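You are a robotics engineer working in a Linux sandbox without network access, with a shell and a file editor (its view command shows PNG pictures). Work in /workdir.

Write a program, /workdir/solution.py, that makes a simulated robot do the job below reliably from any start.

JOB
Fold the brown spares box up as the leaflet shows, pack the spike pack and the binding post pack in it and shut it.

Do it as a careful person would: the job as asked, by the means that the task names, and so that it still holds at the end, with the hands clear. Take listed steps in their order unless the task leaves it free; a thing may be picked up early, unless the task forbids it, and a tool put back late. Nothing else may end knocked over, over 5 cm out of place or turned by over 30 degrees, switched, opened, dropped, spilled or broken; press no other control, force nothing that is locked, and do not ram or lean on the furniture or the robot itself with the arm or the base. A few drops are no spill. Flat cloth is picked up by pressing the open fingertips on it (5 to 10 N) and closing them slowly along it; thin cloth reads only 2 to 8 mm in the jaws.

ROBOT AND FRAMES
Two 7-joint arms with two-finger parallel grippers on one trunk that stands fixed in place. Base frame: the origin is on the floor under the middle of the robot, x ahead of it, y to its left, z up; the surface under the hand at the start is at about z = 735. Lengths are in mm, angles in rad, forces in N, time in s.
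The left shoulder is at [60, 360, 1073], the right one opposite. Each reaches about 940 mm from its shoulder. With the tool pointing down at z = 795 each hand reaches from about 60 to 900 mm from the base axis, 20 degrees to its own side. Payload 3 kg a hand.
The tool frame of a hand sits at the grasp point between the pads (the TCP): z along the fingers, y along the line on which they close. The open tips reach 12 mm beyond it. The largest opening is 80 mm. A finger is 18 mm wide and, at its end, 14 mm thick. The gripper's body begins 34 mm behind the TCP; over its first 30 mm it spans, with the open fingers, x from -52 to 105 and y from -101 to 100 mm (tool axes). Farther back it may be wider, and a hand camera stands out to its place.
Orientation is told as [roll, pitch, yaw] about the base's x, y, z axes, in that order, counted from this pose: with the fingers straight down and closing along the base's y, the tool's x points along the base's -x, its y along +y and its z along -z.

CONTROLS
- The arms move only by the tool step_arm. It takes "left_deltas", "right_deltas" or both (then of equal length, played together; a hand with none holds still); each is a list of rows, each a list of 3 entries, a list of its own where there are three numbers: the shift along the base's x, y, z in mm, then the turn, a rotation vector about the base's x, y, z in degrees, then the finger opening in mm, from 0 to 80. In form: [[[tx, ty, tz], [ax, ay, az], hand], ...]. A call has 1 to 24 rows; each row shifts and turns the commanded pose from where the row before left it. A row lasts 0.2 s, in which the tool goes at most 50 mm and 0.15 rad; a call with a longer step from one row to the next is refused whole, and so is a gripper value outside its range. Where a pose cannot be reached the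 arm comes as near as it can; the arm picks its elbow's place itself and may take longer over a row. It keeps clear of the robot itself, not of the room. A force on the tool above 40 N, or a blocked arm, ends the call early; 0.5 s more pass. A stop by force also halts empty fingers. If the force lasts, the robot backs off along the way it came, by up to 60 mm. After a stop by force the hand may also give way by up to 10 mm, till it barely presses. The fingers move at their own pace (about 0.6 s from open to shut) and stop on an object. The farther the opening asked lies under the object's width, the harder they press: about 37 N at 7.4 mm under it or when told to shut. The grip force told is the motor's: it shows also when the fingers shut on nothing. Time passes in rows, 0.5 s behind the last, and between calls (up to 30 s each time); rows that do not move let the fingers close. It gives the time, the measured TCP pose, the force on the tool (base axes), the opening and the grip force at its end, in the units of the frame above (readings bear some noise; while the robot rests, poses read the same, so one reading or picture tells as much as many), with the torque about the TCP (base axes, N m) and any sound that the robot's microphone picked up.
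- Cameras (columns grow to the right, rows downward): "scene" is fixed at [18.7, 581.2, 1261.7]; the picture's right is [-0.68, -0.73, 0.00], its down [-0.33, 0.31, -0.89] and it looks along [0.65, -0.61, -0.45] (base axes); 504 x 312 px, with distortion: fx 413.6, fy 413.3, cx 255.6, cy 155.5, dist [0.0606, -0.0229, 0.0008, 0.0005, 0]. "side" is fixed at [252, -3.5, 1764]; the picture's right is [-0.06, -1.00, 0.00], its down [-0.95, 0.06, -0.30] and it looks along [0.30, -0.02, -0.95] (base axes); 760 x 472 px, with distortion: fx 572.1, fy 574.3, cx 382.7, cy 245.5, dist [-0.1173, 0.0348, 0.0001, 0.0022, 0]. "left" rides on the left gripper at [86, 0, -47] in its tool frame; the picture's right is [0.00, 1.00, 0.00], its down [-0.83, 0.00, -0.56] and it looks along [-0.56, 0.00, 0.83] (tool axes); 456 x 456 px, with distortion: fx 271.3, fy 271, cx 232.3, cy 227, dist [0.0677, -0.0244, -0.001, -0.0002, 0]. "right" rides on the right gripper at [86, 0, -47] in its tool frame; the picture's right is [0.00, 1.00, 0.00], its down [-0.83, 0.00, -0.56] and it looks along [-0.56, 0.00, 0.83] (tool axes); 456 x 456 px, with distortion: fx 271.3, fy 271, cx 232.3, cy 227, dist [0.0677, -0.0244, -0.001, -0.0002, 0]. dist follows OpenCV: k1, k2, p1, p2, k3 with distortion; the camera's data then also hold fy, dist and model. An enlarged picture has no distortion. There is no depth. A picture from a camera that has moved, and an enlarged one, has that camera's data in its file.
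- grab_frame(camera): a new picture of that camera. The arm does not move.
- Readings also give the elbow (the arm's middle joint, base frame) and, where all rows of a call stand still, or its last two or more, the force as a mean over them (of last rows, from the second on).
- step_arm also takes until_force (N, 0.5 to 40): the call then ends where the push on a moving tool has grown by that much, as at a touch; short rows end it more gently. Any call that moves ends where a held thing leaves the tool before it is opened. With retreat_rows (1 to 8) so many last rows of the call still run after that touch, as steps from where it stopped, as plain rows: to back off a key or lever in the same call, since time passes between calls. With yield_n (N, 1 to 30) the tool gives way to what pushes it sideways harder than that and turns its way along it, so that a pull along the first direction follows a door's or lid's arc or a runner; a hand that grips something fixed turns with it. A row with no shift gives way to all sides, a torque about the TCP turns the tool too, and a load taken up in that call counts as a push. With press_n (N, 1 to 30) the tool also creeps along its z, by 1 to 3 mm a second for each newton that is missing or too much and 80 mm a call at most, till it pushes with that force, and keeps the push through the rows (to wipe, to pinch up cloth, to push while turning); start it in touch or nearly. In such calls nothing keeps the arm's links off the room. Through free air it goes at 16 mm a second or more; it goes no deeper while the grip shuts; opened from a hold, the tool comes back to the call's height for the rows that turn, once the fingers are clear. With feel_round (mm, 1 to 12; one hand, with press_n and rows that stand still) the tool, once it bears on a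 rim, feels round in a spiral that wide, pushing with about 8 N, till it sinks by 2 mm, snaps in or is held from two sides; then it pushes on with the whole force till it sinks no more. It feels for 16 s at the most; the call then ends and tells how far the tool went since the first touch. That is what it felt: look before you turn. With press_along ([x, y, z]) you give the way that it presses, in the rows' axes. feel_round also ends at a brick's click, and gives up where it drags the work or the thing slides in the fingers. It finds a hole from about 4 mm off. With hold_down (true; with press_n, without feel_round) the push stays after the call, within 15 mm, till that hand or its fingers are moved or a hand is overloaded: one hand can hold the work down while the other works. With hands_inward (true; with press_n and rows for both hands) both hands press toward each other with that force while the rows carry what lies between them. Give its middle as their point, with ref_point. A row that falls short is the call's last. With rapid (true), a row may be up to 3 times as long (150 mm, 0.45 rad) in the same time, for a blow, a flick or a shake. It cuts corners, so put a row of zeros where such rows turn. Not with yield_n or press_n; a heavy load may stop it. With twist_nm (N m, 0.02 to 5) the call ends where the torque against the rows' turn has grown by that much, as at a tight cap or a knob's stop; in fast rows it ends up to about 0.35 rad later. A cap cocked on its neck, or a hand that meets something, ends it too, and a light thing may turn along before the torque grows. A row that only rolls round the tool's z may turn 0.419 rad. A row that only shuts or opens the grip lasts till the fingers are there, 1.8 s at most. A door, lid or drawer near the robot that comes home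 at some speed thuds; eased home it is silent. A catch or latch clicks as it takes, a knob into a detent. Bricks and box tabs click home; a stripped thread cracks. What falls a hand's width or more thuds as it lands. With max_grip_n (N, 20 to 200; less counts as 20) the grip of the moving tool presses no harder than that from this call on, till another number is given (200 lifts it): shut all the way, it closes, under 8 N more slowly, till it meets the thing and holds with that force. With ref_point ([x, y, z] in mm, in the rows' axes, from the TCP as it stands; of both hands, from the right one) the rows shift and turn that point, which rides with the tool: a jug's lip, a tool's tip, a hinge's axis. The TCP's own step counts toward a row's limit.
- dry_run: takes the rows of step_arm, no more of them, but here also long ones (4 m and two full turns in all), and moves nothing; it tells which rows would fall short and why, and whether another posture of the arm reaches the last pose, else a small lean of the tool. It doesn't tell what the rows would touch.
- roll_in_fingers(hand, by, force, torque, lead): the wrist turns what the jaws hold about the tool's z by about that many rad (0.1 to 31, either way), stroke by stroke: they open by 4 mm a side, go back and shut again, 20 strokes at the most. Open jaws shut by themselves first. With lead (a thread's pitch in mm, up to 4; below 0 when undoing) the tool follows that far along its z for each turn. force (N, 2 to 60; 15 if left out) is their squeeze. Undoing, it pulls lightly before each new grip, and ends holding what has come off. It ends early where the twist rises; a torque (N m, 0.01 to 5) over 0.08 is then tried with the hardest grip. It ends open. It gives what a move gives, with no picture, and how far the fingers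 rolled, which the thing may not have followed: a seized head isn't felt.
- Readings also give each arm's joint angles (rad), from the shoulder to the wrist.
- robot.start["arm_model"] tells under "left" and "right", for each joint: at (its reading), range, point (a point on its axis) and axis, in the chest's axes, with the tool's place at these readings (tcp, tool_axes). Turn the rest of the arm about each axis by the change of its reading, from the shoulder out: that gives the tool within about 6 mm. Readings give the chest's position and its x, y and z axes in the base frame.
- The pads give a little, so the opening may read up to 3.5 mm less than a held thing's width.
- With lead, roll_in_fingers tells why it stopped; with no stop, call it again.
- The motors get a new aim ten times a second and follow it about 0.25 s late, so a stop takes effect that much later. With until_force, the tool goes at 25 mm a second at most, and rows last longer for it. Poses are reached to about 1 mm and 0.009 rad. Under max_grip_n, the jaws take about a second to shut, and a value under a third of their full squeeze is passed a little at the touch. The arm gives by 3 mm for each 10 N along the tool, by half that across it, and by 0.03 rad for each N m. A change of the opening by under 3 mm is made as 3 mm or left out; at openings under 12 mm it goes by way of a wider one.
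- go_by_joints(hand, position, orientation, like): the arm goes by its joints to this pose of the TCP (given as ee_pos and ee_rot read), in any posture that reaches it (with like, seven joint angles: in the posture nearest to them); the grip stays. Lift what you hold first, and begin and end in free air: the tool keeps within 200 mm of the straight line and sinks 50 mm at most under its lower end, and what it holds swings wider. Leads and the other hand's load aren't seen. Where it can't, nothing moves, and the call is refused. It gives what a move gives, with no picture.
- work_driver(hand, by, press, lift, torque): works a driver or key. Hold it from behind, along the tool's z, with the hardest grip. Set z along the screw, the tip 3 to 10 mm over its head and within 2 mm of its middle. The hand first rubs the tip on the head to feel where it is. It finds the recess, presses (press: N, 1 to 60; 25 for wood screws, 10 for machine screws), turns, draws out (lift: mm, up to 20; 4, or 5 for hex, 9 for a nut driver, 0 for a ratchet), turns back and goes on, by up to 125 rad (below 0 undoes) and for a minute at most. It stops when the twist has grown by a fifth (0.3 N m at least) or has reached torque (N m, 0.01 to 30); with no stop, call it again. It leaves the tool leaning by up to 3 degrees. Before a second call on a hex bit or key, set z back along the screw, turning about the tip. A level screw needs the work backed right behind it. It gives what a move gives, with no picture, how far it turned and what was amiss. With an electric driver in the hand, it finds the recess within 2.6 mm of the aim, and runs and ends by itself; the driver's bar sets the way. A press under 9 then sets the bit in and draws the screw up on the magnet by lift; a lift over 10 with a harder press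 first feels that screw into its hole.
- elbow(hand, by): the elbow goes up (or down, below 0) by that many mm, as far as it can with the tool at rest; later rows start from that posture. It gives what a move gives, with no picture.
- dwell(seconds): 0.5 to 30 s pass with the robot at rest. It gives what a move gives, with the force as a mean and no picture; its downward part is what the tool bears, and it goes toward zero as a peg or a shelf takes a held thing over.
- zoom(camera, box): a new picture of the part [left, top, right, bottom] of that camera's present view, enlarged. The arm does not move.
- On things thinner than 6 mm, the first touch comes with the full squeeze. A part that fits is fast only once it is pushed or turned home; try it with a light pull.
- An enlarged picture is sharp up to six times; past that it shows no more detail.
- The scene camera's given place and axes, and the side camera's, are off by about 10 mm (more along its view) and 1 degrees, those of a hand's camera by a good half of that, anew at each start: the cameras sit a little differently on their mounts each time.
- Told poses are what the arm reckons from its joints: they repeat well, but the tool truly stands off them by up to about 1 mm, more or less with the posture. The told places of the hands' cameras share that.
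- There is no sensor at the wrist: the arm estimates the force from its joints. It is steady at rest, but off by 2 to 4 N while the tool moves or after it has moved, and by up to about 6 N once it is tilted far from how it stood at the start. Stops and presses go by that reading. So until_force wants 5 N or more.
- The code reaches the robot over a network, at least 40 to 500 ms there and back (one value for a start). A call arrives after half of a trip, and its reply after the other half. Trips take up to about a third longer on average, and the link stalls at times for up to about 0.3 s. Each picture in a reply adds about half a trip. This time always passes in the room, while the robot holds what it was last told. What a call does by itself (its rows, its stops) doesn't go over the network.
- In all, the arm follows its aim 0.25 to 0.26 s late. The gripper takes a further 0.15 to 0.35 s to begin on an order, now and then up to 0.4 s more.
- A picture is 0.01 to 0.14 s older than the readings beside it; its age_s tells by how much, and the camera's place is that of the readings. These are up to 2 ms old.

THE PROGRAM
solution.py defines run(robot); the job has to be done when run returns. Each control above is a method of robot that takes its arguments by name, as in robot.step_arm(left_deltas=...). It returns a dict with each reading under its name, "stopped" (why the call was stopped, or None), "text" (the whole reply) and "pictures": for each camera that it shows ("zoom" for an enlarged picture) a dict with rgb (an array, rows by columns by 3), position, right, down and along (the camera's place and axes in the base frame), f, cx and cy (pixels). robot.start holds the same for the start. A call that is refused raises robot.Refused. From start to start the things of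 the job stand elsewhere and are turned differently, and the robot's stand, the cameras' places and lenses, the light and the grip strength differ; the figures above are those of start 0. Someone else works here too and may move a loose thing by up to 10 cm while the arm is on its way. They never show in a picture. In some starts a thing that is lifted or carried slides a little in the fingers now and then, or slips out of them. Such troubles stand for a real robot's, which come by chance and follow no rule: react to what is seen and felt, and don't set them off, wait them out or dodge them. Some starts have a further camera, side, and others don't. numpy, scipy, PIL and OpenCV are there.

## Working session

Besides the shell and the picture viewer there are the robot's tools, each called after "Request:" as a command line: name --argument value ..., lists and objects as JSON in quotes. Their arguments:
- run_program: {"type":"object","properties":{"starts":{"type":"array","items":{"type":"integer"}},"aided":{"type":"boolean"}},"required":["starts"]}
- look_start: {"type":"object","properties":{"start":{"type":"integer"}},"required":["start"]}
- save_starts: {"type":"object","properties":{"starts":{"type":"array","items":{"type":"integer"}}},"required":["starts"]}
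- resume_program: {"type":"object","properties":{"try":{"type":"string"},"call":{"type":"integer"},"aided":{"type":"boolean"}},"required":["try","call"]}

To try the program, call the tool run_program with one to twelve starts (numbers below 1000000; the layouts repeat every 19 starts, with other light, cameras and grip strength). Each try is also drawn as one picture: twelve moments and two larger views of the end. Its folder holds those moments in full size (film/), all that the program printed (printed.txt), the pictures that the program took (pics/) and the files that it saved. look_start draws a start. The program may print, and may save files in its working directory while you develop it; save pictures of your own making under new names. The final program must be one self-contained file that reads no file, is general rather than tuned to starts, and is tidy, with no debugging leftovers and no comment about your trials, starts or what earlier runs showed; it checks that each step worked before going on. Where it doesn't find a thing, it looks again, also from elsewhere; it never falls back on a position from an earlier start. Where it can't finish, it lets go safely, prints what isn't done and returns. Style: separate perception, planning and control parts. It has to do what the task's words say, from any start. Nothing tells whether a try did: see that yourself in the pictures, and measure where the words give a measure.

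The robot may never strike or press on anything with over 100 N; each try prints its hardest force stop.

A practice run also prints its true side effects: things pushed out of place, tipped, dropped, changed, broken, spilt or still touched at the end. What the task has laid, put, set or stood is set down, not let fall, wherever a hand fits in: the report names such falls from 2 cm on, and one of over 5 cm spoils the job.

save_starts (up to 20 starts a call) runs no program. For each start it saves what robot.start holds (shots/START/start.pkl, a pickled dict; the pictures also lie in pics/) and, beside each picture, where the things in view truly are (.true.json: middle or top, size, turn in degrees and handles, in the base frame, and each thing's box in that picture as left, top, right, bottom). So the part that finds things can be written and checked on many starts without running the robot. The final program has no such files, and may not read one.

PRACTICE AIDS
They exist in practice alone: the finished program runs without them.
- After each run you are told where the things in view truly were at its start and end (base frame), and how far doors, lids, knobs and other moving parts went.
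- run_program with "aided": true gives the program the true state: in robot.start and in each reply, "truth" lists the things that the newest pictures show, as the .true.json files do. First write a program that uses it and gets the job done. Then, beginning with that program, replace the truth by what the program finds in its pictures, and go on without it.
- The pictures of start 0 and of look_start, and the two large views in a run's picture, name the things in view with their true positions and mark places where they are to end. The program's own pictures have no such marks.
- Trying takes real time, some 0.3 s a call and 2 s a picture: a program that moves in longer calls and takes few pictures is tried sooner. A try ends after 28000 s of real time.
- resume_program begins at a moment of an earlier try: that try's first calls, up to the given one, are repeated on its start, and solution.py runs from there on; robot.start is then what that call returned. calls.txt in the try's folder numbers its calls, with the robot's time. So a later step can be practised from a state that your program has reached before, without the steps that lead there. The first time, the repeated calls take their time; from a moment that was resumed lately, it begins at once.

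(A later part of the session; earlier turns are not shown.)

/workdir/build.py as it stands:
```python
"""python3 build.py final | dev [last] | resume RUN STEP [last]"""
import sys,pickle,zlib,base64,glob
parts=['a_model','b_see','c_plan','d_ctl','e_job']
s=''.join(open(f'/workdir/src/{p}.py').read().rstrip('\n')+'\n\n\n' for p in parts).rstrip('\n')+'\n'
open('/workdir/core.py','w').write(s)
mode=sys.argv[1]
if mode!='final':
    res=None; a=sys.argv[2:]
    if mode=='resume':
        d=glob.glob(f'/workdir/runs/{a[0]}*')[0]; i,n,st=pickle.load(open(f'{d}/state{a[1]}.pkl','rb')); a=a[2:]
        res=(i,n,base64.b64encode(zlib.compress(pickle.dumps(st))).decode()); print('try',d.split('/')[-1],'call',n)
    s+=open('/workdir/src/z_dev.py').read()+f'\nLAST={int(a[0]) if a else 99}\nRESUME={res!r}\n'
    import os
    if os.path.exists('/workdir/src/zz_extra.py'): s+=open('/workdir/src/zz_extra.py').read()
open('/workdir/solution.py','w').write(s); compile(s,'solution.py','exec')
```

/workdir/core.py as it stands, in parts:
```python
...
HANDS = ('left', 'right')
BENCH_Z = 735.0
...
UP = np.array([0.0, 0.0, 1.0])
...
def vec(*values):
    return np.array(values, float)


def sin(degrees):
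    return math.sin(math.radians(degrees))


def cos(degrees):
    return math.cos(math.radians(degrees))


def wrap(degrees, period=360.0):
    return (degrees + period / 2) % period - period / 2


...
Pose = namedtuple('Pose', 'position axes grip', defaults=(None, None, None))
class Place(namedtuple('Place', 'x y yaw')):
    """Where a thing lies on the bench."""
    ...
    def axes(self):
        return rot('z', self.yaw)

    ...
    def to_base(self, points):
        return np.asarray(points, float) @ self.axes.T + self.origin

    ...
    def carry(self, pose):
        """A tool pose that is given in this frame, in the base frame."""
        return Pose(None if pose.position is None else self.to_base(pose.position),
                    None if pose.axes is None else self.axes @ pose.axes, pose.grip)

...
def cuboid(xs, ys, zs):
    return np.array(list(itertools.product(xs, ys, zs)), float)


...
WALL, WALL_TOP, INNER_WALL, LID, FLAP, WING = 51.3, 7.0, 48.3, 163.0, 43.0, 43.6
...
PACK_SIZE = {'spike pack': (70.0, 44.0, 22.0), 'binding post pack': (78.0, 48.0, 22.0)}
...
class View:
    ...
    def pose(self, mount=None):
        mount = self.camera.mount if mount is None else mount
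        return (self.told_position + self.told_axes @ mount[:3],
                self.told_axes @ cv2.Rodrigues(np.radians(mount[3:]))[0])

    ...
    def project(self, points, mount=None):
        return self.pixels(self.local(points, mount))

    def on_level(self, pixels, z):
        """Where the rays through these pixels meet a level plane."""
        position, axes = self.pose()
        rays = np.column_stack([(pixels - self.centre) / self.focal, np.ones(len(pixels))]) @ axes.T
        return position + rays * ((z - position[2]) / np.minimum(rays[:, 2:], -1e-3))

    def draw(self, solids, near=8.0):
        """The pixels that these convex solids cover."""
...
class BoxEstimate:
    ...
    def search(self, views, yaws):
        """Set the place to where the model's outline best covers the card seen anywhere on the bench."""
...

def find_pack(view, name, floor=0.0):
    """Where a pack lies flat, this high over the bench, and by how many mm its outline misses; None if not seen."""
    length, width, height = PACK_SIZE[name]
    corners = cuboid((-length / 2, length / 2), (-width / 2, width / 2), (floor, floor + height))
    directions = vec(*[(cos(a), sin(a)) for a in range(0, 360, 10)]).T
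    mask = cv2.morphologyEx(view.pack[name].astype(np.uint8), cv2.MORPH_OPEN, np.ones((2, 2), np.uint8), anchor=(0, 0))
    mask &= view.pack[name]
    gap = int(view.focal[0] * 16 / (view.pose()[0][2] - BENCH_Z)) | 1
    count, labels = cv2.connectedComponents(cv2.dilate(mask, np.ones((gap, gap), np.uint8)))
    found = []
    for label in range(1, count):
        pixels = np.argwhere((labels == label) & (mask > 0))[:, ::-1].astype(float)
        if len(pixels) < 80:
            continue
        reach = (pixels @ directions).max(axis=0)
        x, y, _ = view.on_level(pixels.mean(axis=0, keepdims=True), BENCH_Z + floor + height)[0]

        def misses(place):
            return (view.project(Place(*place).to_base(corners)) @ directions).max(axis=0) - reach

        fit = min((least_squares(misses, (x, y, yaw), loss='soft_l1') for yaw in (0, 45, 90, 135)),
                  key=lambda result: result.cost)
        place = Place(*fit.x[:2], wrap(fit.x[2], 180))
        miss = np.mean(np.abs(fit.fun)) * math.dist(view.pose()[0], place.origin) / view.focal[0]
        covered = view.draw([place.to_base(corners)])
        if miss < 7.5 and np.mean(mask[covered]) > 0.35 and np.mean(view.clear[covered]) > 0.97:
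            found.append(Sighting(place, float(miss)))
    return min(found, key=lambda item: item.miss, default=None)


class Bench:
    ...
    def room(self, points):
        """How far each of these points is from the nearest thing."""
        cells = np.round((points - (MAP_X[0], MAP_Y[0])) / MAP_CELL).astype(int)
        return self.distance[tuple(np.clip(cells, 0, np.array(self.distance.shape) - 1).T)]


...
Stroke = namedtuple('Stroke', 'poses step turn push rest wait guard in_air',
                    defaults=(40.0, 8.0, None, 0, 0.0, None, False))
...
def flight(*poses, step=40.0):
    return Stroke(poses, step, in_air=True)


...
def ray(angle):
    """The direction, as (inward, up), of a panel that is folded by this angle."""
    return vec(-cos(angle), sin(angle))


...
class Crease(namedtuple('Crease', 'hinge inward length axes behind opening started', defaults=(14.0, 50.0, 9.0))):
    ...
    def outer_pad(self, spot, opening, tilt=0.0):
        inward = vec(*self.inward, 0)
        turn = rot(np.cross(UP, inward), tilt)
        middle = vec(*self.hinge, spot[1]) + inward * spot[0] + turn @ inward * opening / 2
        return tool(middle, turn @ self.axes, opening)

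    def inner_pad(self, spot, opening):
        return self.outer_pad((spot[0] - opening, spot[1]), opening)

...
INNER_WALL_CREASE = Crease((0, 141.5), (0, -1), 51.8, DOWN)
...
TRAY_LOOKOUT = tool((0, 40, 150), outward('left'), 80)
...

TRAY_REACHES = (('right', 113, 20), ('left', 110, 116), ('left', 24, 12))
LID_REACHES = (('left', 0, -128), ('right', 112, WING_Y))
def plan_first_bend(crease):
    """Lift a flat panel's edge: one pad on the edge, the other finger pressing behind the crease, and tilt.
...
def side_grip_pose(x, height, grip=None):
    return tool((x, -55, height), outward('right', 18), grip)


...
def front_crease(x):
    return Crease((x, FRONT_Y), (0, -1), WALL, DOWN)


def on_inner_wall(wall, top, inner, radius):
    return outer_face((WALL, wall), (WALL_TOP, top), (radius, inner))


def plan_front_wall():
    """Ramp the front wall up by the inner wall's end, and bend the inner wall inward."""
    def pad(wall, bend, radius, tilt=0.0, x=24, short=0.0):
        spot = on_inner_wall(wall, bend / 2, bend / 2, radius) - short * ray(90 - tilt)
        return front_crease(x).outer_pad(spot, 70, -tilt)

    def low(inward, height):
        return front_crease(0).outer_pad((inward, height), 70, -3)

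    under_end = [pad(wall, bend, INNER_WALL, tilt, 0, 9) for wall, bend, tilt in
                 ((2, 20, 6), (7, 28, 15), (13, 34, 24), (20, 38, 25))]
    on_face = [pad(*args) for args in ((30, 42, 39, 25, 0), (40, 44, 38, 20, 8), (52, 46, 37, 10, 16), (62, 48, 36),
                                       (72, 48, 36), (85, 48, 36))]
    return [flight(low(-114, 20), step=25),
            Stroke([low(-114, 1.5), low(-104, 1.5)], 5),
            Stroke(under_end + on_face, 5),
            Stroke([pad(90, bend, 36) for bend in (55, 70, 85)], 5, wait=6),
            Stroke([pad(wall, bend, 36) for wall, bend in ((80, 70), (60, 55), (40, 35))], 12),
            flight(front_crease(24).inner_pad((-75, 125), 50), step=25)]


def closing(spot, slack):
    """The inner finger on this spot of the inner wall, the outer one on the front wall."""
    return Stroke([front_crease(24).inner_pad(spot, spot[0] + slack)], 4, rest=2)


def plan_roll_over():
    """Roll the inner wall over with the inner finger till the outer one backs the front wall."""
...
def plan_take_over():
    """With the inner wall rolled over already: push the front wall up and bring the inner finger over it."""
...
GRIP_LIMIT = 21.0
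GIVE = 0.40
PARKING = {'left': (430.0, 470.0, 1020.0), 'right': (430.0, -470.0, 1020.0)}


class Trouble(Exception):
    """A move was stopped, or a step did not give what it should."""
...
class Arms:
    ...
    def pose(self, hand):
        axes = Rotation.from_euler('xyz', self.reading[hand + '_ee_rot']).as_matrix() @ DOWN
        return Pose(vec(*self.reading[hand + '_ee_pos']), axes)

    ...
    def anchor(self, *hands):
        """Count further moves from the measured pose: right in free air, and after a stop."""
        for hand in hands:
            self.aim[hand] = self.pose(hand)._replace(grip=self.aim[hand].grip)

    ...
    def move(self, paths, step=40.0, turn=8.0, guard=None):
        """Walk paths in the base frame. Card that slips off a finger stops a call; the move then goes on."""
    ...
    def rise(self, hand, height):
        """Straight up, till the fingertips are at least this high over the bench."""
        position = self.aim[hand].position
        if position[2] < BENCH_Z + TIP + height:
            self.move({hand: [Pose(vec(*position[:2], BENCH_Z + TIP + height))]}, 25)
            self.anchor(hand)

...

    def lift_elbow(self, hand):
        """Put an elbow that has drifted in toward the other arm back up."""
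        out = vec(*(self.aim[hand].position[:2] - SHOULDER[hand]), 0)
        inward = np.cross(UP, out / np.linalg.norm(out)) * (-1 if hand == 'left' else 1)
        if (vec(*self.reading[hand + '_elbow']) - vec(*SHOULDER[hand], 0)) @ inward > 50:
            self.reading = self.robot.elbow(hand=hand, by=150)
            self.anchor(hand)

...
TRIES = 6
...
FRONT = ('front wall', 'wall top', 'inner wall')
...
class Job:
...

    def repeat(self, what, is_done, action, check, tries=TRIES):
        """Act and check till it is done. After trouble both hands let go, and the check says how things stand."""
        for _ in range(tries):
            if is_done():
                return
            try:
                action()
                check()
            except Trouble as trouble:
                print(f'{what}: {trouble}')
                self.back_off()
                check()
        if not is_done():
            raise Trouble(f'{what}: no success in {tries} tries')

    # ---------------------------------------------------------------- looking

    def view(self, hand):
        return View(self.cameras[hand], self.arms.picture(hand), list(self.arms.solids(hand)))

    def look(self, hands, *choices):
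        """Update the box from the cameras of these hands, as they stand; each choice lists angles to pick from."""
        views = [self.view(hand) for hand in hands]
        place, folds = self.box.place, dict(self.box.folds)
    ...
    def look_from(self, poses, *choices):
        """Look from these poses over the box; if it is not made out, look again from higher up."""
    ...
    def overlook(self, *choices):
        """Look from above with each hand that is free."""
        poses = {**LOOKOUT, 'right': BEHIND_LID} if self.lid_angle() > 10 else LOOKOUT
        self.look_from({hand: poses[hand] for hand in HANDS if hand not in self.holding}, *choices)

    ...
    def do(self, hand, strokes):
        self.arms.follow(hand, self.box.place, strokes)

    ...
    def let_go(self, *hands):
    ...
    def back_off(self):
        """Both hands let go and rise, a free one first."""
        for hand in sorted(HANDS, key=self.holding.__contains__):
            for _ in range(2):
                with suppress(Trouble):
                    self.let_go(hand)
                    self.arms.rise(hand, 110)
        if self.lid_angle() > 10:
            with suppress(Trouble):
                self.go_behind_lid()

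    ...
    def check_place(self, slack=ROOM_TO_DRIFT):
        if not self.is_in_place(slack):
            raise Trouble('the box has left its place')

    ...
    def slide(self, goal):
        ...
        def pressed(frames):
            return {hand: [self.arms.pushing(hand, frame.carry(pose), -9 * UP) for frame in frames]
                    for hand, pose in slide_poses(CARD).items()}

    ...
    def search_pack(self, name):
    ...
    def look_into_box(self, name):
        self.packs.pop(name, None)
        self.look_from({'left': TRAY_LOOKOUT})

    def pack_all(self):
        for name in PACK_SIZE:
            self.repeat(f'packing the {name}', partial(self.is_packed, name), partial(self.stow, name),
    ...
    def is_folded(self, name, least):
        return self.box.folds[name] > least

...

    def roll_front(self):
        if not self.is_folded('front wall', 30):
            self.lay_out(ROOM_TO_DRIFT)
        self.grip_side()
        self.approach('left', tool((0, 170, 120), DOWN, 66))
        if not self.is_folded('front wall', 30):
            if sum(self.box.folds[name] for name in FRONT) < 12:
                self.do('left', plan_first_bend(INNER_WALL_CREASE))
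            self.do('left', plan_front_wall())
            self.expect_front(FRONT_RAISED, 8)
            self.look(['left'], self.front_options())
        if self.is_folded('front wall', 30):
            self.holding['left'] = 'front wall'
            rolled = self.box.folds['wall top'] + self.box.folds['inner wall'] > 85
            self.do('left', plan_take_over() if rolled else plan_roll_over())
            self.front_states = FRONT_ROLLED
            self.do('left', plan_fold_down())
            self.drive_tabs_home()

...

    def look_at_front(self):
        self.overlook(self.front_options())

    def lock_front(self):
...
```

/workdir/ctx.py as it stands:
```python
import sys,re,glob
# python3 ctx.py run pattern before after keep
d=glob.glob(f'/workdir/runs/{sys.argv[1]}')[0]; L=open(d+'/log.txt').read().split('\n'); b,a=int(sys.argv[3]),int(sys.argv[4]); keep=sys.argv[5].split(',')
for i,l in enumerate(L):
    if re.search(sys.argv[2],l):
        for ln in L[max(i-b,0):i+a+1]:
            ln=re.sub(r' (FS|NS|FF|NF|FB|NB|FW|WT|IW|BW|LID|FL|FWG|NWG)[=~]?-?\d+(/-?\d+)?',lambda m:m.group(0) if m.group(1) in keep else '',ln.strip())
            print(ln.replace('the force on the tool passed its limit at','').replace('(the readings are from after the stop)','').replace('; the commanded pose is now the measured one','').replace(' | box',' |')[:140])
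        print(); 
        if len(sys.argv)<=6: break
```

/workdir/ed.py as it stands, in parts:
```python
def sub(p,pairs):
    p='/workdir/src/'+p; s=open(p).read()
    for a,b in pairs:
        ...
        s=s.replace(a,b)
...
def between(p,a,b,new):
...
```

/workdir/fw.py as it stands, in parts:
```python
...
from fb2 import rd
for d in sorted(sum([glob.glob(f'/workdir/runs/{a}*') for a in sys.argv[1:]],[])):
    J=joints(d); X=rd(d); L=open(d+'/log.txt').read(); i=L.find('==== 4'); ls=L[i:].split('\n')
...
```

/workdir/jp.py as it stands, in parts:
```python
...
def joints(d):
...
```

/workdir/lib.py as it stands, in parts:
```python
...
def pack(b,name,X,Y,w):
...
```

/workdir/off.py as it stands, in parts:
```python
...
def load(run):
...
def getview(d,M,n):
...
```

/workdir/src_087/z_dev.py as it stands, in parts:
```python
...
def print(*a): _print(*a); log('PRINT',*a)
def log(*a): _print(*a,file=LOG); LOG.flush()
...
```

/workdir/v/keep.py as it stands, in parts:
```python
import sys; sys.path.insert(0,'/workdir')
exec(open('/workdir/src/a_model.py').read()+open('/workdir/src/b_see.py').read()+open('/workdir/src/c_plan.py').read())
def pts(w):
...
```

View /workdir/v/m.png

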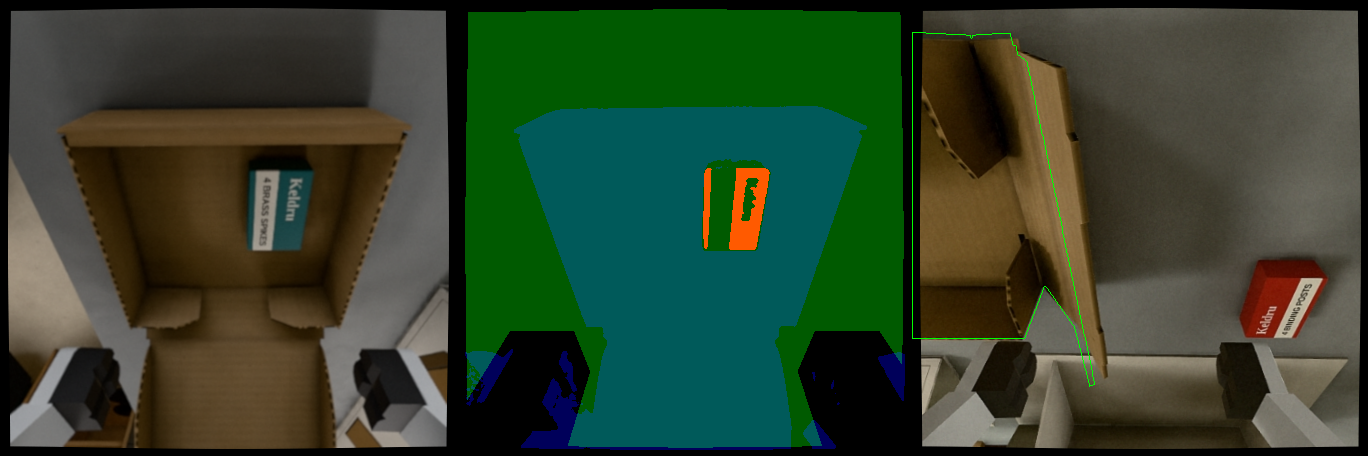

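```bash
cd /workdir; cat > fp.py <<'E'
from off import *
def dbg(view,name,floor=0.):
    length, width, height = PACK_SIZE[name]
    corners = cuboid((-length / 2, length / 2), (-width / 2, width / 2), (floor, floor + height))
    directions = vec(*[(cos(a), sin(a)) for a in range(0, 360, 10)]).T
    mask = cv2.morphologyEx(view.pack[name].astype(np.uint8), cv2.MORPH_OPEN, np.ones((2, 2), np.uint8), anchor=(0, 0)); mask &= view.pack[name]
    gap = int(view.focal[0] * 16 / (view.pose()[0][2] - BENCH_Z)) | 1
    count, labels = cv2.connectedComponents(cv2.dilate(mask, np.ones((gap, gap), np.uint8)))
    for label in range(1, count):
        pixels = np.argwhere((labels == label) & (mask > 0))[:, ::-1].astype(float)
        if len(pixels)<80: continue
        reach = (pixels @ directions).max(axis=0)
        x, y, _ = view.on_level(pixels.mean(axis=0, keepdims=True), BENCH_Z + floor + height)[0]
        misses=lambda place:(view.project(Place(*place).to_base(corners)) @ directions).max(axis=0) - reach
        fit = min((least_squares(misses, (x, y, yaw), loss='soft_l1') for yaw in (0, 45, 90, 135)),key=lambda result: result.cost)
        place = Place(*fit.x[:2], wrap(fit.x[2], 180)); miss = np.mean(np.abs(fit.fun)) * math.dist(view.pose()[0], place.origin) / view.focal[0]
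        covered = view.draw([place.to_base(corners)])
        print(' gap',gap,len(pixels),np.round(place),'miss %.1f'%miss,np.mean(mask[covered]).round(2),np.mean(view.clear[covered]).round(2))
if __name__=='__main__':
    d,M=load('087_start269')
    for n in (348,375):
        v=getview(d,M,n); print(n,M[n]['packs']['spike pack'],v.pose()[0]); dbg(v,'spike pack'); dbg(v,'spike pack',3)
    v=getview(d,M,348); print(v.rgb[160:166,280].round(),v.tones[160:166,280].round(2)); print(v.rgb[200,290].round(),v.rgb[200,262].round(),v.rgb[200,235].round())
E
python3 fp.py
```

```text
348 (574.0, -90.0, 749.0, -90.0) [541.19906955  18.55184785 934.91660633]
 gap 21 395 [ 551. -103.  -67.] miss 16.3 0.13 1.0
 gap 21 1935 [ 585. -101.  -79.] miss 9.4 0.37 1.0
 gap 21 395 [ 549. -101.  -69.] miss 16.8 0.11 1.0
 gap 21 1935 [ 584. -100.  -79.] miss 9.9 0.36 1.0
375 (572.0, -82.0, 749.0, -91.0) [538.97649076  20.2759695  934.91959333]
 gap 21 414 [548. -95. -68.] miss 16.1 0.12 1.0
 gap 21 1967 [584. -93. -78.] miss 9.6 0.36 1.0
 gap 21 414 [548. -93. -75.] miss 16.6 0.1 1.0
 gap 21 1967 [583. -92. -78.] miss 10.1 0.35 1.0
[[3. 4. 0.]
 [2. 4. 0.]
 [3. 5. 0.]
 [2. 5. 0.]
 [1. 4. 0.]
 [0. 4. 0.]] [[-0.07  0.57]
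 [-0.24  0.48]
 [-0.32  0.43]
 [-0.38  0.37]
 [-0.5   0.24]
 [-0.59  0.16]]
[100. 109. 103.] [133. 126. 116.] [71. 53. 24.]
```

```bash
cd /workdir; cat > kin.py <<'E'
import pickle,numpy as np,cv2,glob
from jp import joints
S=pickle.load(open('/workdir/shots/5/start.pkl','rb')); AM=S['arm_model']; CH=np.array([0,0,1073.])
def fk(h,q):
    m=AM[h]; js=m['joints'] if 'joints' in m else m
    R=np.eye(3); t=np.zeros(3); P=[]; A=[]
    for j,a in zip(js,q):
        p=R@np.array(j['point'],float)+t; ax=R@np.array(j['axis'],float); P.append(p+CH); A.append(ax)
        D=cv2.Rodrigues(ax/np.linalg.norm(ax)*(a-j['at']))[0]; R=D@R; t=D@(t-p)+p
    return np.array(P),np.array(A),R@np.array(m['tcp'],float)+t+CH
if __name__=='__main__':
    print(AM['left'].keys() if isinstance(AM['left'],dict) else len(AM['left']))
    for run,n in (('087_start271',193),('087_start271',192),('087_start281',None),('083_start214',None)):
        J=joints('/workdir/runs/'+run)
        if n is None:
            import re; L=open(f'/workdir/runs/{run}/log.txt').read(); n=int(re.search(r'\[(\d+)\] \d+s L.*FW=(88|89|9\d) WT=[3-9]\d',L).group(1))
        l,_,lt=fk('left',J[n][1]); r,_,rt=fk('right',J[n][3]); print(run,n)
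        print(' L',l[3].round(),l[5].round(),l[6].round(),lt.round()); print(' R',r[3].round(),r[5].round(),r[6].round(),rt.round(), 'wrist dist',np.linalg.norm(l[5]-r[5]).round())
E
python3 kin.py
```

```text
dict_keys(['at', 'range', 'point', 'axis', 'slides', 'tcp', 'tool_axes'])Traceback (most recent call last):
  File "/workdir/kin.py", line 17, in <module>
    l,_,lt=fk('left',J[n][1]); r,_,rt=fk('right',J[n][3]); print(run,n)
           ~~^^^^^^^^^^^^^^^^
  File "/workdir/kin.py", line 8, in fk
    p=R@np.array(j['point'],float)+t; ax=R@np.array(j['axis'],float); P.append(p+CH); A.append(ax)
                 ~^^^^^^^^^
TypeError: string indices must be integers, not 'str'
```

```bash
cd /workdir; sed -i "s/js=m\['joints'\] if 'joints' in m else m/js=[dict(point=p,axis=x,at=a) for p,x,a in zip(m['point'],m['axis'],m['at'])]/; s/^    print(AM.*$/    print(AM['right']['range'])/" kin.py; python3 kin.py
```

```text
[[-2.86234, 2.86234], [-1.72788, 1.72788], [-2.86234, 2.86234], [0.10472, 3.03687], [-2.86234, 2.86234], [-0.57596, 3.12414], [-3.64774, 2.07694]]
087_start271 193
 L [ 368.  258. 1108.] [ 515.  -98. 1031.] [ 531. -184.  924.] [ 531. -183.  824.]
 R [ 229. -355. 1352.] [ 361. -274.  991.] [ 421. -301.  869.] [ 421. -270.  774.] wrist dist 238.0
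087_start271 192
 L [ 327.  225. 1205.] [ 500.  -87. 1040.] [ 530. -169.  933.] [ 530. -168.  833.]
 R [ 229. -355. 1352.] [ 361. -274.  991.] [ 421. -301.  869.] [ 421. -270.  774.] wrist dist 239.0
087_start281 174
 L [ 339.  220. 1170.] [ 506. -101. 1020.] [ 532. -185.  912.] [ 532. -185.  812.]
 R [ 239. -404. 1342.] [ 341. -286.  982.] [ 420. -291.  868.] [ 420. -261.  773.] wrist dist 251.0
083_start214 291
 L [ 246.  135. 1220.] [ 462. -123. 1019.] [ 519. -190.  912.] [ 519. -190.  812.]
 R [ 233. -476. 1325.] [ 334. -362.  963.] [ 414. -300.  868.] [ 412. -270.  773.] wrist dist 277.0
```

```bash
cd /workdir; python3 - <<'E'
import re,glob,numpy as np
from kin import *
for d in sorted(glob.glob('runs/087*')):
    J=joints(d); L=open(d+'/log.txt').read(); L=L[L.find('==== 4'):]
    ns=[int(x) for x in re.findall(r'\[(\d+)\] \d+s R\(-9\d,-5\d,(?:1\d\d|2\d)\.\d\)',L)]
    hov=int(re.search(r'\[(\d+)\] \d+s R\(-9\d,-5\d,(?:39|40|38|41)\.\d\)',L).group(1)); hov=max(n for n in J if n<hov); out=[]
    for n in (hov,[n for n in ns if n>hov][4]):
        r,_,t=fk('right',J[n][3]); sh=np.array([60,-360.])
        def off(p): o=(p[:2]-sh)/np.linalg.norm(p[:2]-sh); return (r[3][:2]-sh)@[-o[1],o[0]]
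        out.append('%d: off %.0f wristplane %.0f z%.0f wrist dy %.0f'%(n,off(t),off(r[5]),r[3][2],r[5][1]-t[1]))
    print(d[-3:],' | '.join(out))
E
```

```text
267 180: off -84 wristplane -70 z1352 wrist dy -72 | 262: off -112 wristplane -90 z1302 wrist dy -76Traceback (most recent call last):
  File "<stdin>", line 6, in <module>
AttributeError: 'NoneType' object has no attribute 'group'
```

```bash
cd /workdir; cat > el.py <<'E'
import re,glob,sys,numpy as np
from kin import *
for d in sorted(sum([glob.glob(f'runs/{a}*') for a in sys.argv[1:]],[])):
    J=joints(d); L=open(d+'/log.txt').read(); L=L[L.find('==== 4'):]
    R=[(int(a),float(b)) for a,b in re.findall(r'\[(\d+)\] \d+s R\(-9\d,-[456]\d,([\d.]+)\)',L)]
    k=next(i for i,(n,z) in enumerate(R) if z<50); out=[]
    for n in (R[k-1][0],R[k+4][0]):
        r,_,t=fk('right',J[n][3]); sh=np.array([60,-360.])
        def off(p): o=(p[:2]-sh)/np.linalg.norm(p[:2]-sh); return (r[3][:2]-sh)@[-o[1],o[0]]
        out.append('%d: off %.0f wristplane %.0f z%.0f wrist dy %.0f'%(n,off(t),off(r[5]),r[3][2],r[5][1]-t[1]))
    print(d[-3:],t[:2].round(),' | '.join(out))
E
python3 el.py 087
```

```text
267 [ 532. -180.] 180: off -84 wristplane -70 z1352 wrist dy -72 | 186: off -112 wristplane -91 z1302 wrist dy -76
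268 [448. -66.] 173: off -99 wristplane -85 z1354 wrist dy -108 | 179: off -113 wristplane -88 z1307 wrist dy -112
269 [ 454. -232.] 135: off -22 wristplane -19 z1384 wrist dy -37 | 141: off -92 wristplane -84 z1334 wrist dy -43
270 [ 421. -313.] 189: off -6 wristplane -4 z1393 wrist dy -18 | 195: off 16 wristplane 10 z1355 wrist dy 5
271 [ 419. -268.] 173: off 7 wristplane 7 z1392 wrist dy -22 | 179: off -36 wristplane -41 z1353 wrist dy -6
273 [ 456. -286.] 169: off -18 wristplane -15 z1386 wrist dy -28 | 175: off -100 wristplane -87 z1336 wrist dy -39
275 [ 455. -258.] 166: off -9 wristplane -7 z1386 wrist dy -29 | 172: off -58 wristplane -56 z1342 wrist dy -21
279 [497. -81.] 153: off -75 wristplane -64 z1350 wrist dy -88 | 159: off -98 wristplane -82 z1301 wrist dy -89
281 [ 419. -260.] 154: off 17 wristplane 17 z1391 wrist dy -21 | 160: off -89 wristplane -87 z1343 wrist dy -26
289 [ 426. -315.] 209: off 30 wristplane 30 z1391 wrist dy -11 | 215: off -102 wristplane -90 z1343 wrist dy -32
290 [ 423. -267.] 140: off 6 wristplane 7 z1392 wrist dy -22 | 146: off -45 wristplane -50 z1350 wrist dy -7
300 [ 423. -256.] 153: off 12 wristplane 12 z1391 wrist dy -22 | 159: off -84 wristplane -81 z1344 wrist dy -27
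```

```bash
cd /workdir; cat > ik.py <<'E'
from kin import *
from core import *
from scipy.optimize import minimize
def fkR(h,q):
    m=AM[h]; R=np.eye(3); t=np.zeros(3)
    for p,x,a0,a in zip(m['point'],m['axis'],m['at'],q):
        p=R@np.array(p,float)+t; ax=R@np.array(x,float); D=cv2.Rodrigues(ax/np.linalg.norm(ax)*(a-a0))[0]; R=D@R; t=D@(t-p)+p
    return R@np.array(m['tcp'],float)+t+CH,R@np.array(m['tool_axes'],float).T
def ik(h,pose,like):
    def r(q):
        p,R=fkR(h,q); return np.concatenate([p-pose.position,300*Rotation.from_matrix(R@pose.axes.T).as_rotvec(),0.3*(q-like)])
    return least_squares(r,like).x
def desc(q):
    r,_,t=fk('right',q); sh=np.array([60,-360.]); o=(t[:2]-sh)/np.linalg.norm(t[:2]-sh)
    return 'off %.0f z %.0f wrist dy %.0f'%((r[3][:2]-sh)@[-o[1],o[0]],r[3][2],r[5][1]-t[1])
if __name__=='__main__':
    J=joints('/workdir/runs/087_start271'); print(J[173][3],fkR('right',J[173][3])[1].round(2)[:,2]); print(J[179][3])
    for like in ([-0.9,0.4,0.7,2.75,0,0.3,-1.7],[-0.6,0.5,0.4,2.7,-0.3,0.3,-1.5]):
        for x,y in ((508,-260),(508,-205),(508,-150),(545,-200),(545,-110),(590,-200)):
            q=ik('right',Place(x,y,0).carry(side_grip_pose(-95,110)),np.array(like)); print(x,y,q.round(2),desc(q))
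E
python3 build.py dev; python3 ik.py
```

```text
[-0.187 -0.052  0.447  2.806  0.836  0.443 -2.121] [-0.01  0.3  -0.95]
[-0.176  0.302  0.44   2.695  1.045  0.213 -2.405]
508 -260 [-0.63 -0.08  0.73  2.81  0.84  0.51 -2.23] off 17 z 1393 wrist dy -13
508 -205 [-1.59  0.36  1.62  2.87 -0.15  0.29 -1.4 ] off -125 z 1371 wrist dy -78
508 -150 [-1.33  0.3   1.56  2.84  0.01  0.23 -1.36] off -108 z 1374 wrist dy -81
545 -200 [-1.31  0.28  1.43  2.75  0.11  0.32 -1.57] off -99 z 1373 wrist dy -64
545 -110 [-0.82  0.25  1.19  2.69  0.25  0.26 -1.46] off -82 z 1372 wrist dy -73
590 -200 [-0.93  0.27  1.07  2.61  0.22  0.38 -1.66] off -83 z 1368 wrist dy -56
508 -260 [-0.35 -0.07  0.44  2.82  0.8   0.49 -2.2 ] off 8 z 1394 wrist dy -14
508 -205 [-1.58  0.45  1.53  2.85 -0.44  0.32 -1.19] off -157 z 1357 wrist dy -95
508 -150 [-0.26 -0.02  0.68  2.77  0.89  0.38 -1.98] off 4 z 1390 wrist dy -30
545 -200 [-0.46  0.04  0.69  2.71  0.73  0.43 -2.01] off -11 z 1386 wrist dy -28
545 -110 [-0.92  0.32  1.24  2.69 -0.01  0.25 -1.28] off -109 z 1364 wrist dy -88
590 -200 [-1.01  0.31  1.13  2.61  0.1   0.37 -1.58] off -99 z 1363 wrist dy -64
```

```bash
cd /workdir; python3 ctx.py 087_start270 "PRINT locking" 4 0 FW,WT,IW all | head -12; python3 ctx.py 087_start268 "PRINT folding" 5 0 NS,FS; python3 ctx.py 087_start300 "PRINT shut" 7 0 BW,LID,FL;  python3 ctx.py 087_start289 "PRINT laying" 4 0 BW all | cut -c1-120 | head -19
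```

```text
[207] 413s L(5,104,90.2) F1,1,-2 w70 g0 | WT=5 | 512 -253 0.2
[208] 419s L(23,32,86.2) F-0,-0,1 w70 g0 | WT=5 | 512 -253 0.3
[209] 421s L(23,25,82.1) F1,1,-0 w70 g0 | WT=5 | 512 -253 0.3
!! left hand out of reach, approached as far as the arm can: row 3 (row 3: the arm would meet the other arm; short by 4.0 mm and 0.0 rad)
PRINT locking the front wall: the arm does not get there

[237] 469s L(1,106,90.6) F-1,2,0 w70 g1 | FW=43 WT=21 IW=9 | 515 -256 -1.0
[238] 473s L(18,35,86.6) F1,3,2 w70 g1 | FW=90 WT=20 IW=8 | 515 -256 -1.0
[239] 474s L(18,30,83.3) F-1,6,2 w70 g2 | FW=90 WT=27 IW=12 | 516 -256 -1.3
!! left hand out of reach, approached as far as the arm can: row 3 (row 3: the arm would meet the other arm; short by 3.0 mm and 0.0 rad)
PRINT locking the front wall: the arm does not get there

[96] 179s R(-18,19,20.3) F-8,-6,25 w80 g2 | FS=94 NS=151 | 540 -11 -2.8
[97] 187s L(1,163,4.2) F1,-1,23 w69 g0 R(-15,19,15.1) F-2,-2,13 w80 g1 | FS=94 NS=161 | 540 -11 -2.8
[98] 192s R(-96,20,77.7) F-0,1,-2 w80 g0 | FS=94 NS=95 | 540 -11 -2.9
[99] 193s R(-96,20,93.7) F-0,0,-1 w80 g0 | FS=94 NS=95 | 540 -11 -2.9
!! right hand out of reach, approached as far as the arm can: row 2 (row 2: the arm would meet the other arm; short by 16.0 mm and 0.0 rad)
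PRINT folding the near side: the arm does not get there

[367] LOOK l at 509 -129 -0.5 err 0.0 0.9 -0.2 q 1.00 BW37/37 LID-0/-1 FL55/56
[368] 852s L(0,84,64.4) F1,-0,1 w40 g0 | BW=37 FL=56 | 509 -130 -0.2
[369] 853s L(1,86,54.4) F0,-0,3 w40 g0 | BW=37 FL=56 | 509 -130 -0.2
[370] 856s R(42,-314,75.1) F-2,-2,-0 w72 g0 | BW~37 FL=56 | 509 -129 -0.2
[371] 861s R(42,-155,189.9) F1,-3,1 w72 g0 | BW~37 LID=4 FL=56 | 509 -129 -0.2
[372] 865s R(43,-67,170.2) F-1,-1,-0 w72 g1 | BW~37 LID=16 FL=56 | 509 -128 -0.2
!! stopped in row 13 (left hand):  40 N 
PRINT shutting the lid: stopped in row 13 (left hand):  40 N 

[34] 51s L(-36,159,10.6) F0,-1,1 w40 g0 R(-0,-120,10.5) F-0,-0,1 w40 g0 |  | 514 -276 -28.9
[35] 53s L(-36,159,2.9) F-1,1,10 w40 g0 R(-1,-120,3.2) F-3,-3,12 w40 g0 |  | 513 -276 -28.9
[36] 57s L(-39,160,3.1) F1,1,1 w40 g0 R(2,-120,3.4) F-0,-0,3 w40 g0 |  | 513 -269 -21.3
!! stopped in row 16 (right hand):  40 N 
PRINT laying out: stopped in row 16 (right hand):  40 N 

[49] 73s L(-36,159,9.8) F-1,-2,2 w40 g0 R(0,-120,9.8) F0,-0,2 w40 g0 |  | 513 -268 -21.3
[50] 75s L(-36,161,2.9) F-5,1,14 w39 g0 R(-1,-120,3.1) F-1,0,12 w40 g0 |  | 513 -268 -21.3
[51] 77s L(-35,161,3.0) F-1,-0,2 w40 g0 R(0,-121,3.5) F-0,1,3 w40 g0 |  | 512 -267 -19.8
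!! stopped in row 5 (right hand):  40 N 
PRINT laying out: stopped in row 5 (right hand):  40 N 

[62] 91s L(-36,159,11.1) F-1,0,1 w40 g0 R(0,-120,11.1) F1,-0,1 w40 g0 |  | 513 -267 -19.7
[63] 93s L(-36,160,3.0) F-2,2,12 w40 g0 R(-0,-120,3.3) F1,1,11 w40 g0 |  | 513 -267 -19.7
[64] 98s L(-43,160,3.2) F2,0,2 w40 g0 R(5,-119,3.2) F1,-0,2 w40 g0 |  | 512 -258 -9.7
!! stopped in row 22 (right hand):  40 N 
PRINT laying out: stopped in row 22 (right hand):  40 N 

[75] 112s L(-36,160,9.8) F-0,-1,1 w40 g0 R(0,-120,10.6) F-1,0,2 w40 g0 |  | 512 -258 -9.7
```

```bash
cd /workdir; python3 wg.py 087 | cut -c1-220
```

```text
267 FL0(-38,0) ! FL10(-46,1) FL13(-34,1) FL55(-32,0) NWG10(-33,0) FL54+NWG71(-28,5) NWG96(-28,5) FWG12(-27,6) FWG91(-30,4)
268 FL0(-14,-0) FL8(-12,-0) FL13(-9,-0) FL57(-7,-1) NWG1(-8,-1) NWG11(-9,-1) NWG89(-7,1) FWG12(-6,1) FWG99(-6,1)
269 FL0(-112,0) FL12(-110,0) ! FL14(-122,-0) FL58(-106,-0) NWG11(-107,-0) NWG92(-106,1) FWG12(-106,1) FWG92(-107,0)
273 FL0(-112,1) FL12(-111,1) FL52(-108,0) NWG8(-107,0) NWG15(-106,0) NWG98(-107,1) FWG11(-106,1) FWG93(-107,0)
275 FL-0(-114,1) FL8(-109,1) FL17(-108,1) FL57(-107,1) NWG12(-108,0) NWG89(-106,2) FWG12(-106,2) FWG92(-107,1)
279 FL0(-27,0) FL13(-26,0) FL52(-21,0) NWG12(-22,-0) NWG98(-21,0) FWG13(-22,0) FWG95(-22,-1)
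281 FL0(-137,0) FL2(-132,1) FL12(-132,0) FL56(-130,0) NWG11(-130,0) FL55+NWG87(-129,2) FWG12(-129,2) FWG92(-129,1)
289 FL0(-137,0) FL12(-136,0) FL56(-134,0) NWG10(-133,0) NWG73(-130,5) NWG98(-130,5) FWG12(-130,5) FWG88(-130,2)
300 FL0(-137,0) FL12(-134,0) FL57(-132,0) NWG12(-133,0) NWG86(-131,3) NWG99(-131,3) FWG12(-131,3) FL56+FWG94(-131,2)
```

```bash
cd /workdir; cp core.py core_old.py; python3 - <<'E'
from ed import *
sub('b_see.py',[
('''def find_pack(view, name, floor=0.0):''','''def patches(mask, gaps):
    """The pixels of each sizeable patch of a mask, with gaps of each of these widths bridged in turn."""
    found = {}
    for gap in gaps:
        count, labels = cv2.connectedComponents(cv2.dilate(mask, np.ones((int(gap) | 1,) * 2, np.uint8)))
        for label in range(1, count):
            pixels = np.argwhere((labels == label) & (mask > 0))[:, ::-1].astype(float)
            found[(len(pixels), *pixels[0])] = pixels
    return [pixels for pixels in found.values() if len(pixels) >= 80]


def find_pack(view, name, floor=0.0):'''),
('''    gap = int(view.focal[0] * 16 / (view.pose()[0][2] - BENCH_Z)) | 1
    count, labels = cv2.connectedComponents(cv2.dilate(mask, np.ones((gap, gap), np.uint8)))
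    found = []
    for label in range(1, count):
        pixels = np.argwhere((labels == label) & (mask > 0))[:, ::-1].astype(float)
        if len(pixels) < 80:
            continue
''','''    label_widths = vec(14, 21) * view.focal[0] / (view.pose()[0][2] - BENCH_Z - height)
    found = []
    for pixels in patches(mask, label_widths):
'''),
])
sub('c_plan.py',[
("('left', 24, 12))","('left', 50, 12))"),
])
between('c_plan.py','def plan_front_wall():','def closing(','''def plan_front_wall(is_raised):
    """Ramp the front wall up by the inner wall's end, and bend the inner wall inward, well away from the other hand."""
    def pad(wall, bend, radius, tilt=0.0, x=50, short=0.0):
        spot = on_inner_wall(wall, bend / 2, bend / 2, radius) - short * ray(90 - tilt)
        return front_crease(x).outer_pad(spot, 70, -tilt)

    def low(inward, height):
        return front_crease(0).outer_pad((inward, height), 70, -3)

    under_end = [pad(wall, bend, INNER_WALL, tilt, 0, 9) for wall, bend, tilt in
                 ((2, 20, 6), (7, 28, 15), (13, 34, 24), (20, 38, 25))]
    on_face = [pad(*args) for args in ((30, 42, 39, 25, 0), (40, 44, 38, 20, 10), (52, 46, 37, 10, 22),
                                       (62, 48, 36, 0, 32), (72, 48, 36, 0, 41), (85, 48, 36))]
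    if is_raised:
        ramp = [flight(low(-104, 125), low(-104, 60), step=25), Stroke(on_face[1:], 5)]
    else:
        ramp = [flight(low(-114, 20), step=25), Stroke([low(-114, 1.5), low(-104, 1.5)], 5),
                Stroke(under_end + on_face, 5)]
    return [*ramp,
            Stroke([pad(90, bend, 36) for bend in (55, 70, 85)], 5, wait=6),
            Stroke([pad(wall, bend, 36) for wall, bend in ((80, 70), (60, 55), (40, 35))], 12),
            flight(front_crease(24).inner_pad((-75, 125), 50), step=25)]


''')
between('e_job.py','    def repeat(self','    # ---------------------------------------------------------------- looking','''    def attempt(self, what, *actions):
        """Whether these actions went through; after trouble both hands let go."""
        try:
            for action in actions:
                action()
        except Trouble as trouble:
            print(f'{what}: {trouble}')
            self.back_off()
            return False
        return True

    def repeat(self, what, is_done, action, check, tries=TRIES):
        """Act and check till it is done. After trouble the check alone says how things stand."""
        for _ in range(tries):
            if is_done():
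                return
            if not (self.attempt(what, action, check) or any(self.attempt(what, check) for _ in range(3))):
                raise Trouble(f'{what}: the result could not be made out')
        if not is_done():
            raise Trouble(f'{what}: no success in {tries} tries')

''')
sub('e_job.py',[
('''        """Both hands let go and rise, a free one first."""
        for hand in sorted(HANDS, key=self.holding.__contains__):
            for _ in range(2):
                with suppress(Trouble):
                    self.let_go(hand)
                    self.arms.rise(hand, 110)
''','''        """Both hands let go and rise, a free one first; the left one makes room."""
        for hand in sorted(HANDS, key=self.holding.__contains__):
            for _ in range(2):
                with suppress(Trouble):
                    self.let_go(hand)
                    self.arms.rise(hand, 110)
                    if hand == 'left':
                        self.arms.make_room()
'''),
('''                self.back_off()
            self.overlook()
        self.check_place()''','''                self.back_off()
            self.attempt('laying out', self.overlook)
        self.check_place()'''),
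("frame.carry(pose), -9 * UP)","frame.carry(pose), -8 * UP)"),
('''        self.look_from({'left': TRAY_LOOKOUT})
''','''        self.look_from({'left': TRAY_LOOKOUT})
        if name not in self.packs:
            self.search_pack(name)
'''),
('''        if not self.is_folded('front wall', 30):
            if sum(self.box.folds[name] for name in FRONT) < 12:
                self.do('left', plan_first_bend(INNER_WALL_CREASE))
            self.do('left', plan_front_wall())
''','''        if not self.is_folded('front wall', 30) or self.inner_wall_bend() < 28:
            if self.box.folds['front wall'] + self.inner_wall_bend() < 12:
                self.do('left', plan_first_bend(INNER_WALL_CREASE))
            self.do('left', plan_front_wall(self.is_folded('front wall', 30)))
'''),
('''            rolled = self.box.folds['wall top'] + self.box.folds['inner wall'] > 85
            self.do('left', plan_take_over() if rolled else plan_roll_over())
''','''            self.do('left', plan_take_over() if self.inner_wall_bend() > 85 else plan_roll_over())
'''),
('''    def roll_front(self):''','''    def inner_wall_bend(self):
        return self.box.folds['wall top'] + self.box.folds['inner wall']

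    def roll_front(self):'''),
('''    def look_at_front(self):
''','''    def look_at_front(self):
        self.box.doubt.update({name: max(self.box.doubt[name], 2.0) for name in FRONT})
'''),
])
sub('d_ctl.py',[
('''    def lift_elbow(self, hand):''','''    def make_room(self):
        """The left hand goes to its side till both hands can turn freely."""
        left, right = (self.aim[hand].position for hand in HANDS)
        if left[1] < right[1] + HAND_SPACING:
            self.move({'left': [Pose(vec(left[0], right[1] + HAND_SPACING, left[2]))]}, 25)
            self.anchor('left')

    def lift_elbow(self, hand):'''),
("GIVE = 0.40\n","GIVE = 0.40\nHAND_SPACING = 250.0\n"),
])
E
python3 build.py dev; grep -n "def plan_front_wall" -B3 src/c_plan.py | head; grep -n "def closing" -B3 -A1 src/c_plan.py
cat > tp.py <<'E'
import sys,glob,pickle
from off import *
import core_old
from multiprocessing import Pool
def one(run):
    d,M=load(run); out=[]
    for n,m in M.items():
        if m['hand']!='left' or not m['packs'] or n<20: continue
        v=getview(d,M,n)
        for name,t in m['packs'].items():
            fl=3. if t[2]>748 else 0.
            a=core_old.find_pack(v,name,fl); b=find_pack(v,name,fl)
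            e=lambda f: None if f is None else round(math.dist(f.place[:2],t[:2]),1)
            if e(a)!=e(b): out.append((n,name[:5],e(a),e(b)))
    return run,out
if __name__=='__main__':
    for r,o in Pool(6).map(one,[p.split('/')[-1] for p in sorted(glob.glob('runs/087*'))]): print(r[-3:],len(o),o[:9])
E
time python3 tp.py
```

```text
226-    return outer_face((WALL, wall), (WALL_TOP, top), (radius, inner))
227-
228-
229:def plan_front_wall(is_raised):
250-            flight(front_crease(24).inner_pad((-75, 125), 50), step=25)]
251-
252-
253:def closing(spot, slack):
254-    """The inner finger on this spot of the inner wall, the outer one on the front wall."""
267 0 []
268 0 []
269 48 [(348, 'spike', None, 5.0), (355, 'spike', None, 1.2), (355, 'bindi', None, 1.0), (375, 'spike', None, 5.2), (382, 'spike', None, 2.0), (382, 'bindi', None, 1.1), (388, 'spike', None, 5.1), (393, 'bindi', None, 0.9), (395, 'spike', None, 1.7)]
270 0 []
271 0 []
273 0 []
275 0 []
279 0 []
281 0 []
289 0 []
290 0 []
300 0 []
real	0m35.302s
user	0m51.773s
sys	0m1.046s
```

```bash
cd /workdir; sed -i 's/vec(14, 21) \* view.focal/vec(14, 21, 30) * view.focal/' src/b_see.py; python3 build.py dev; python3 tp.py | cut -c1-200; rm -rf src_088; cp -r src src_088
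```

```text
267 0 []
268 0 []
269 48 [(348, 'spike', None, 5.0), (355, 'spike', None, 1.2), (355, 'bindi', None, 1.0), (375, 'spike', None, 5.2), (382, 'spike', None, 2.0), (382, 'bindi', None, 1.1), (388, 'spike', None, 5.1), (39
270 0 []
271 0 []
273 0 []
275 0 []
279 0 []
281 0 []
289 0 []
290 0 []
300 0 []
```

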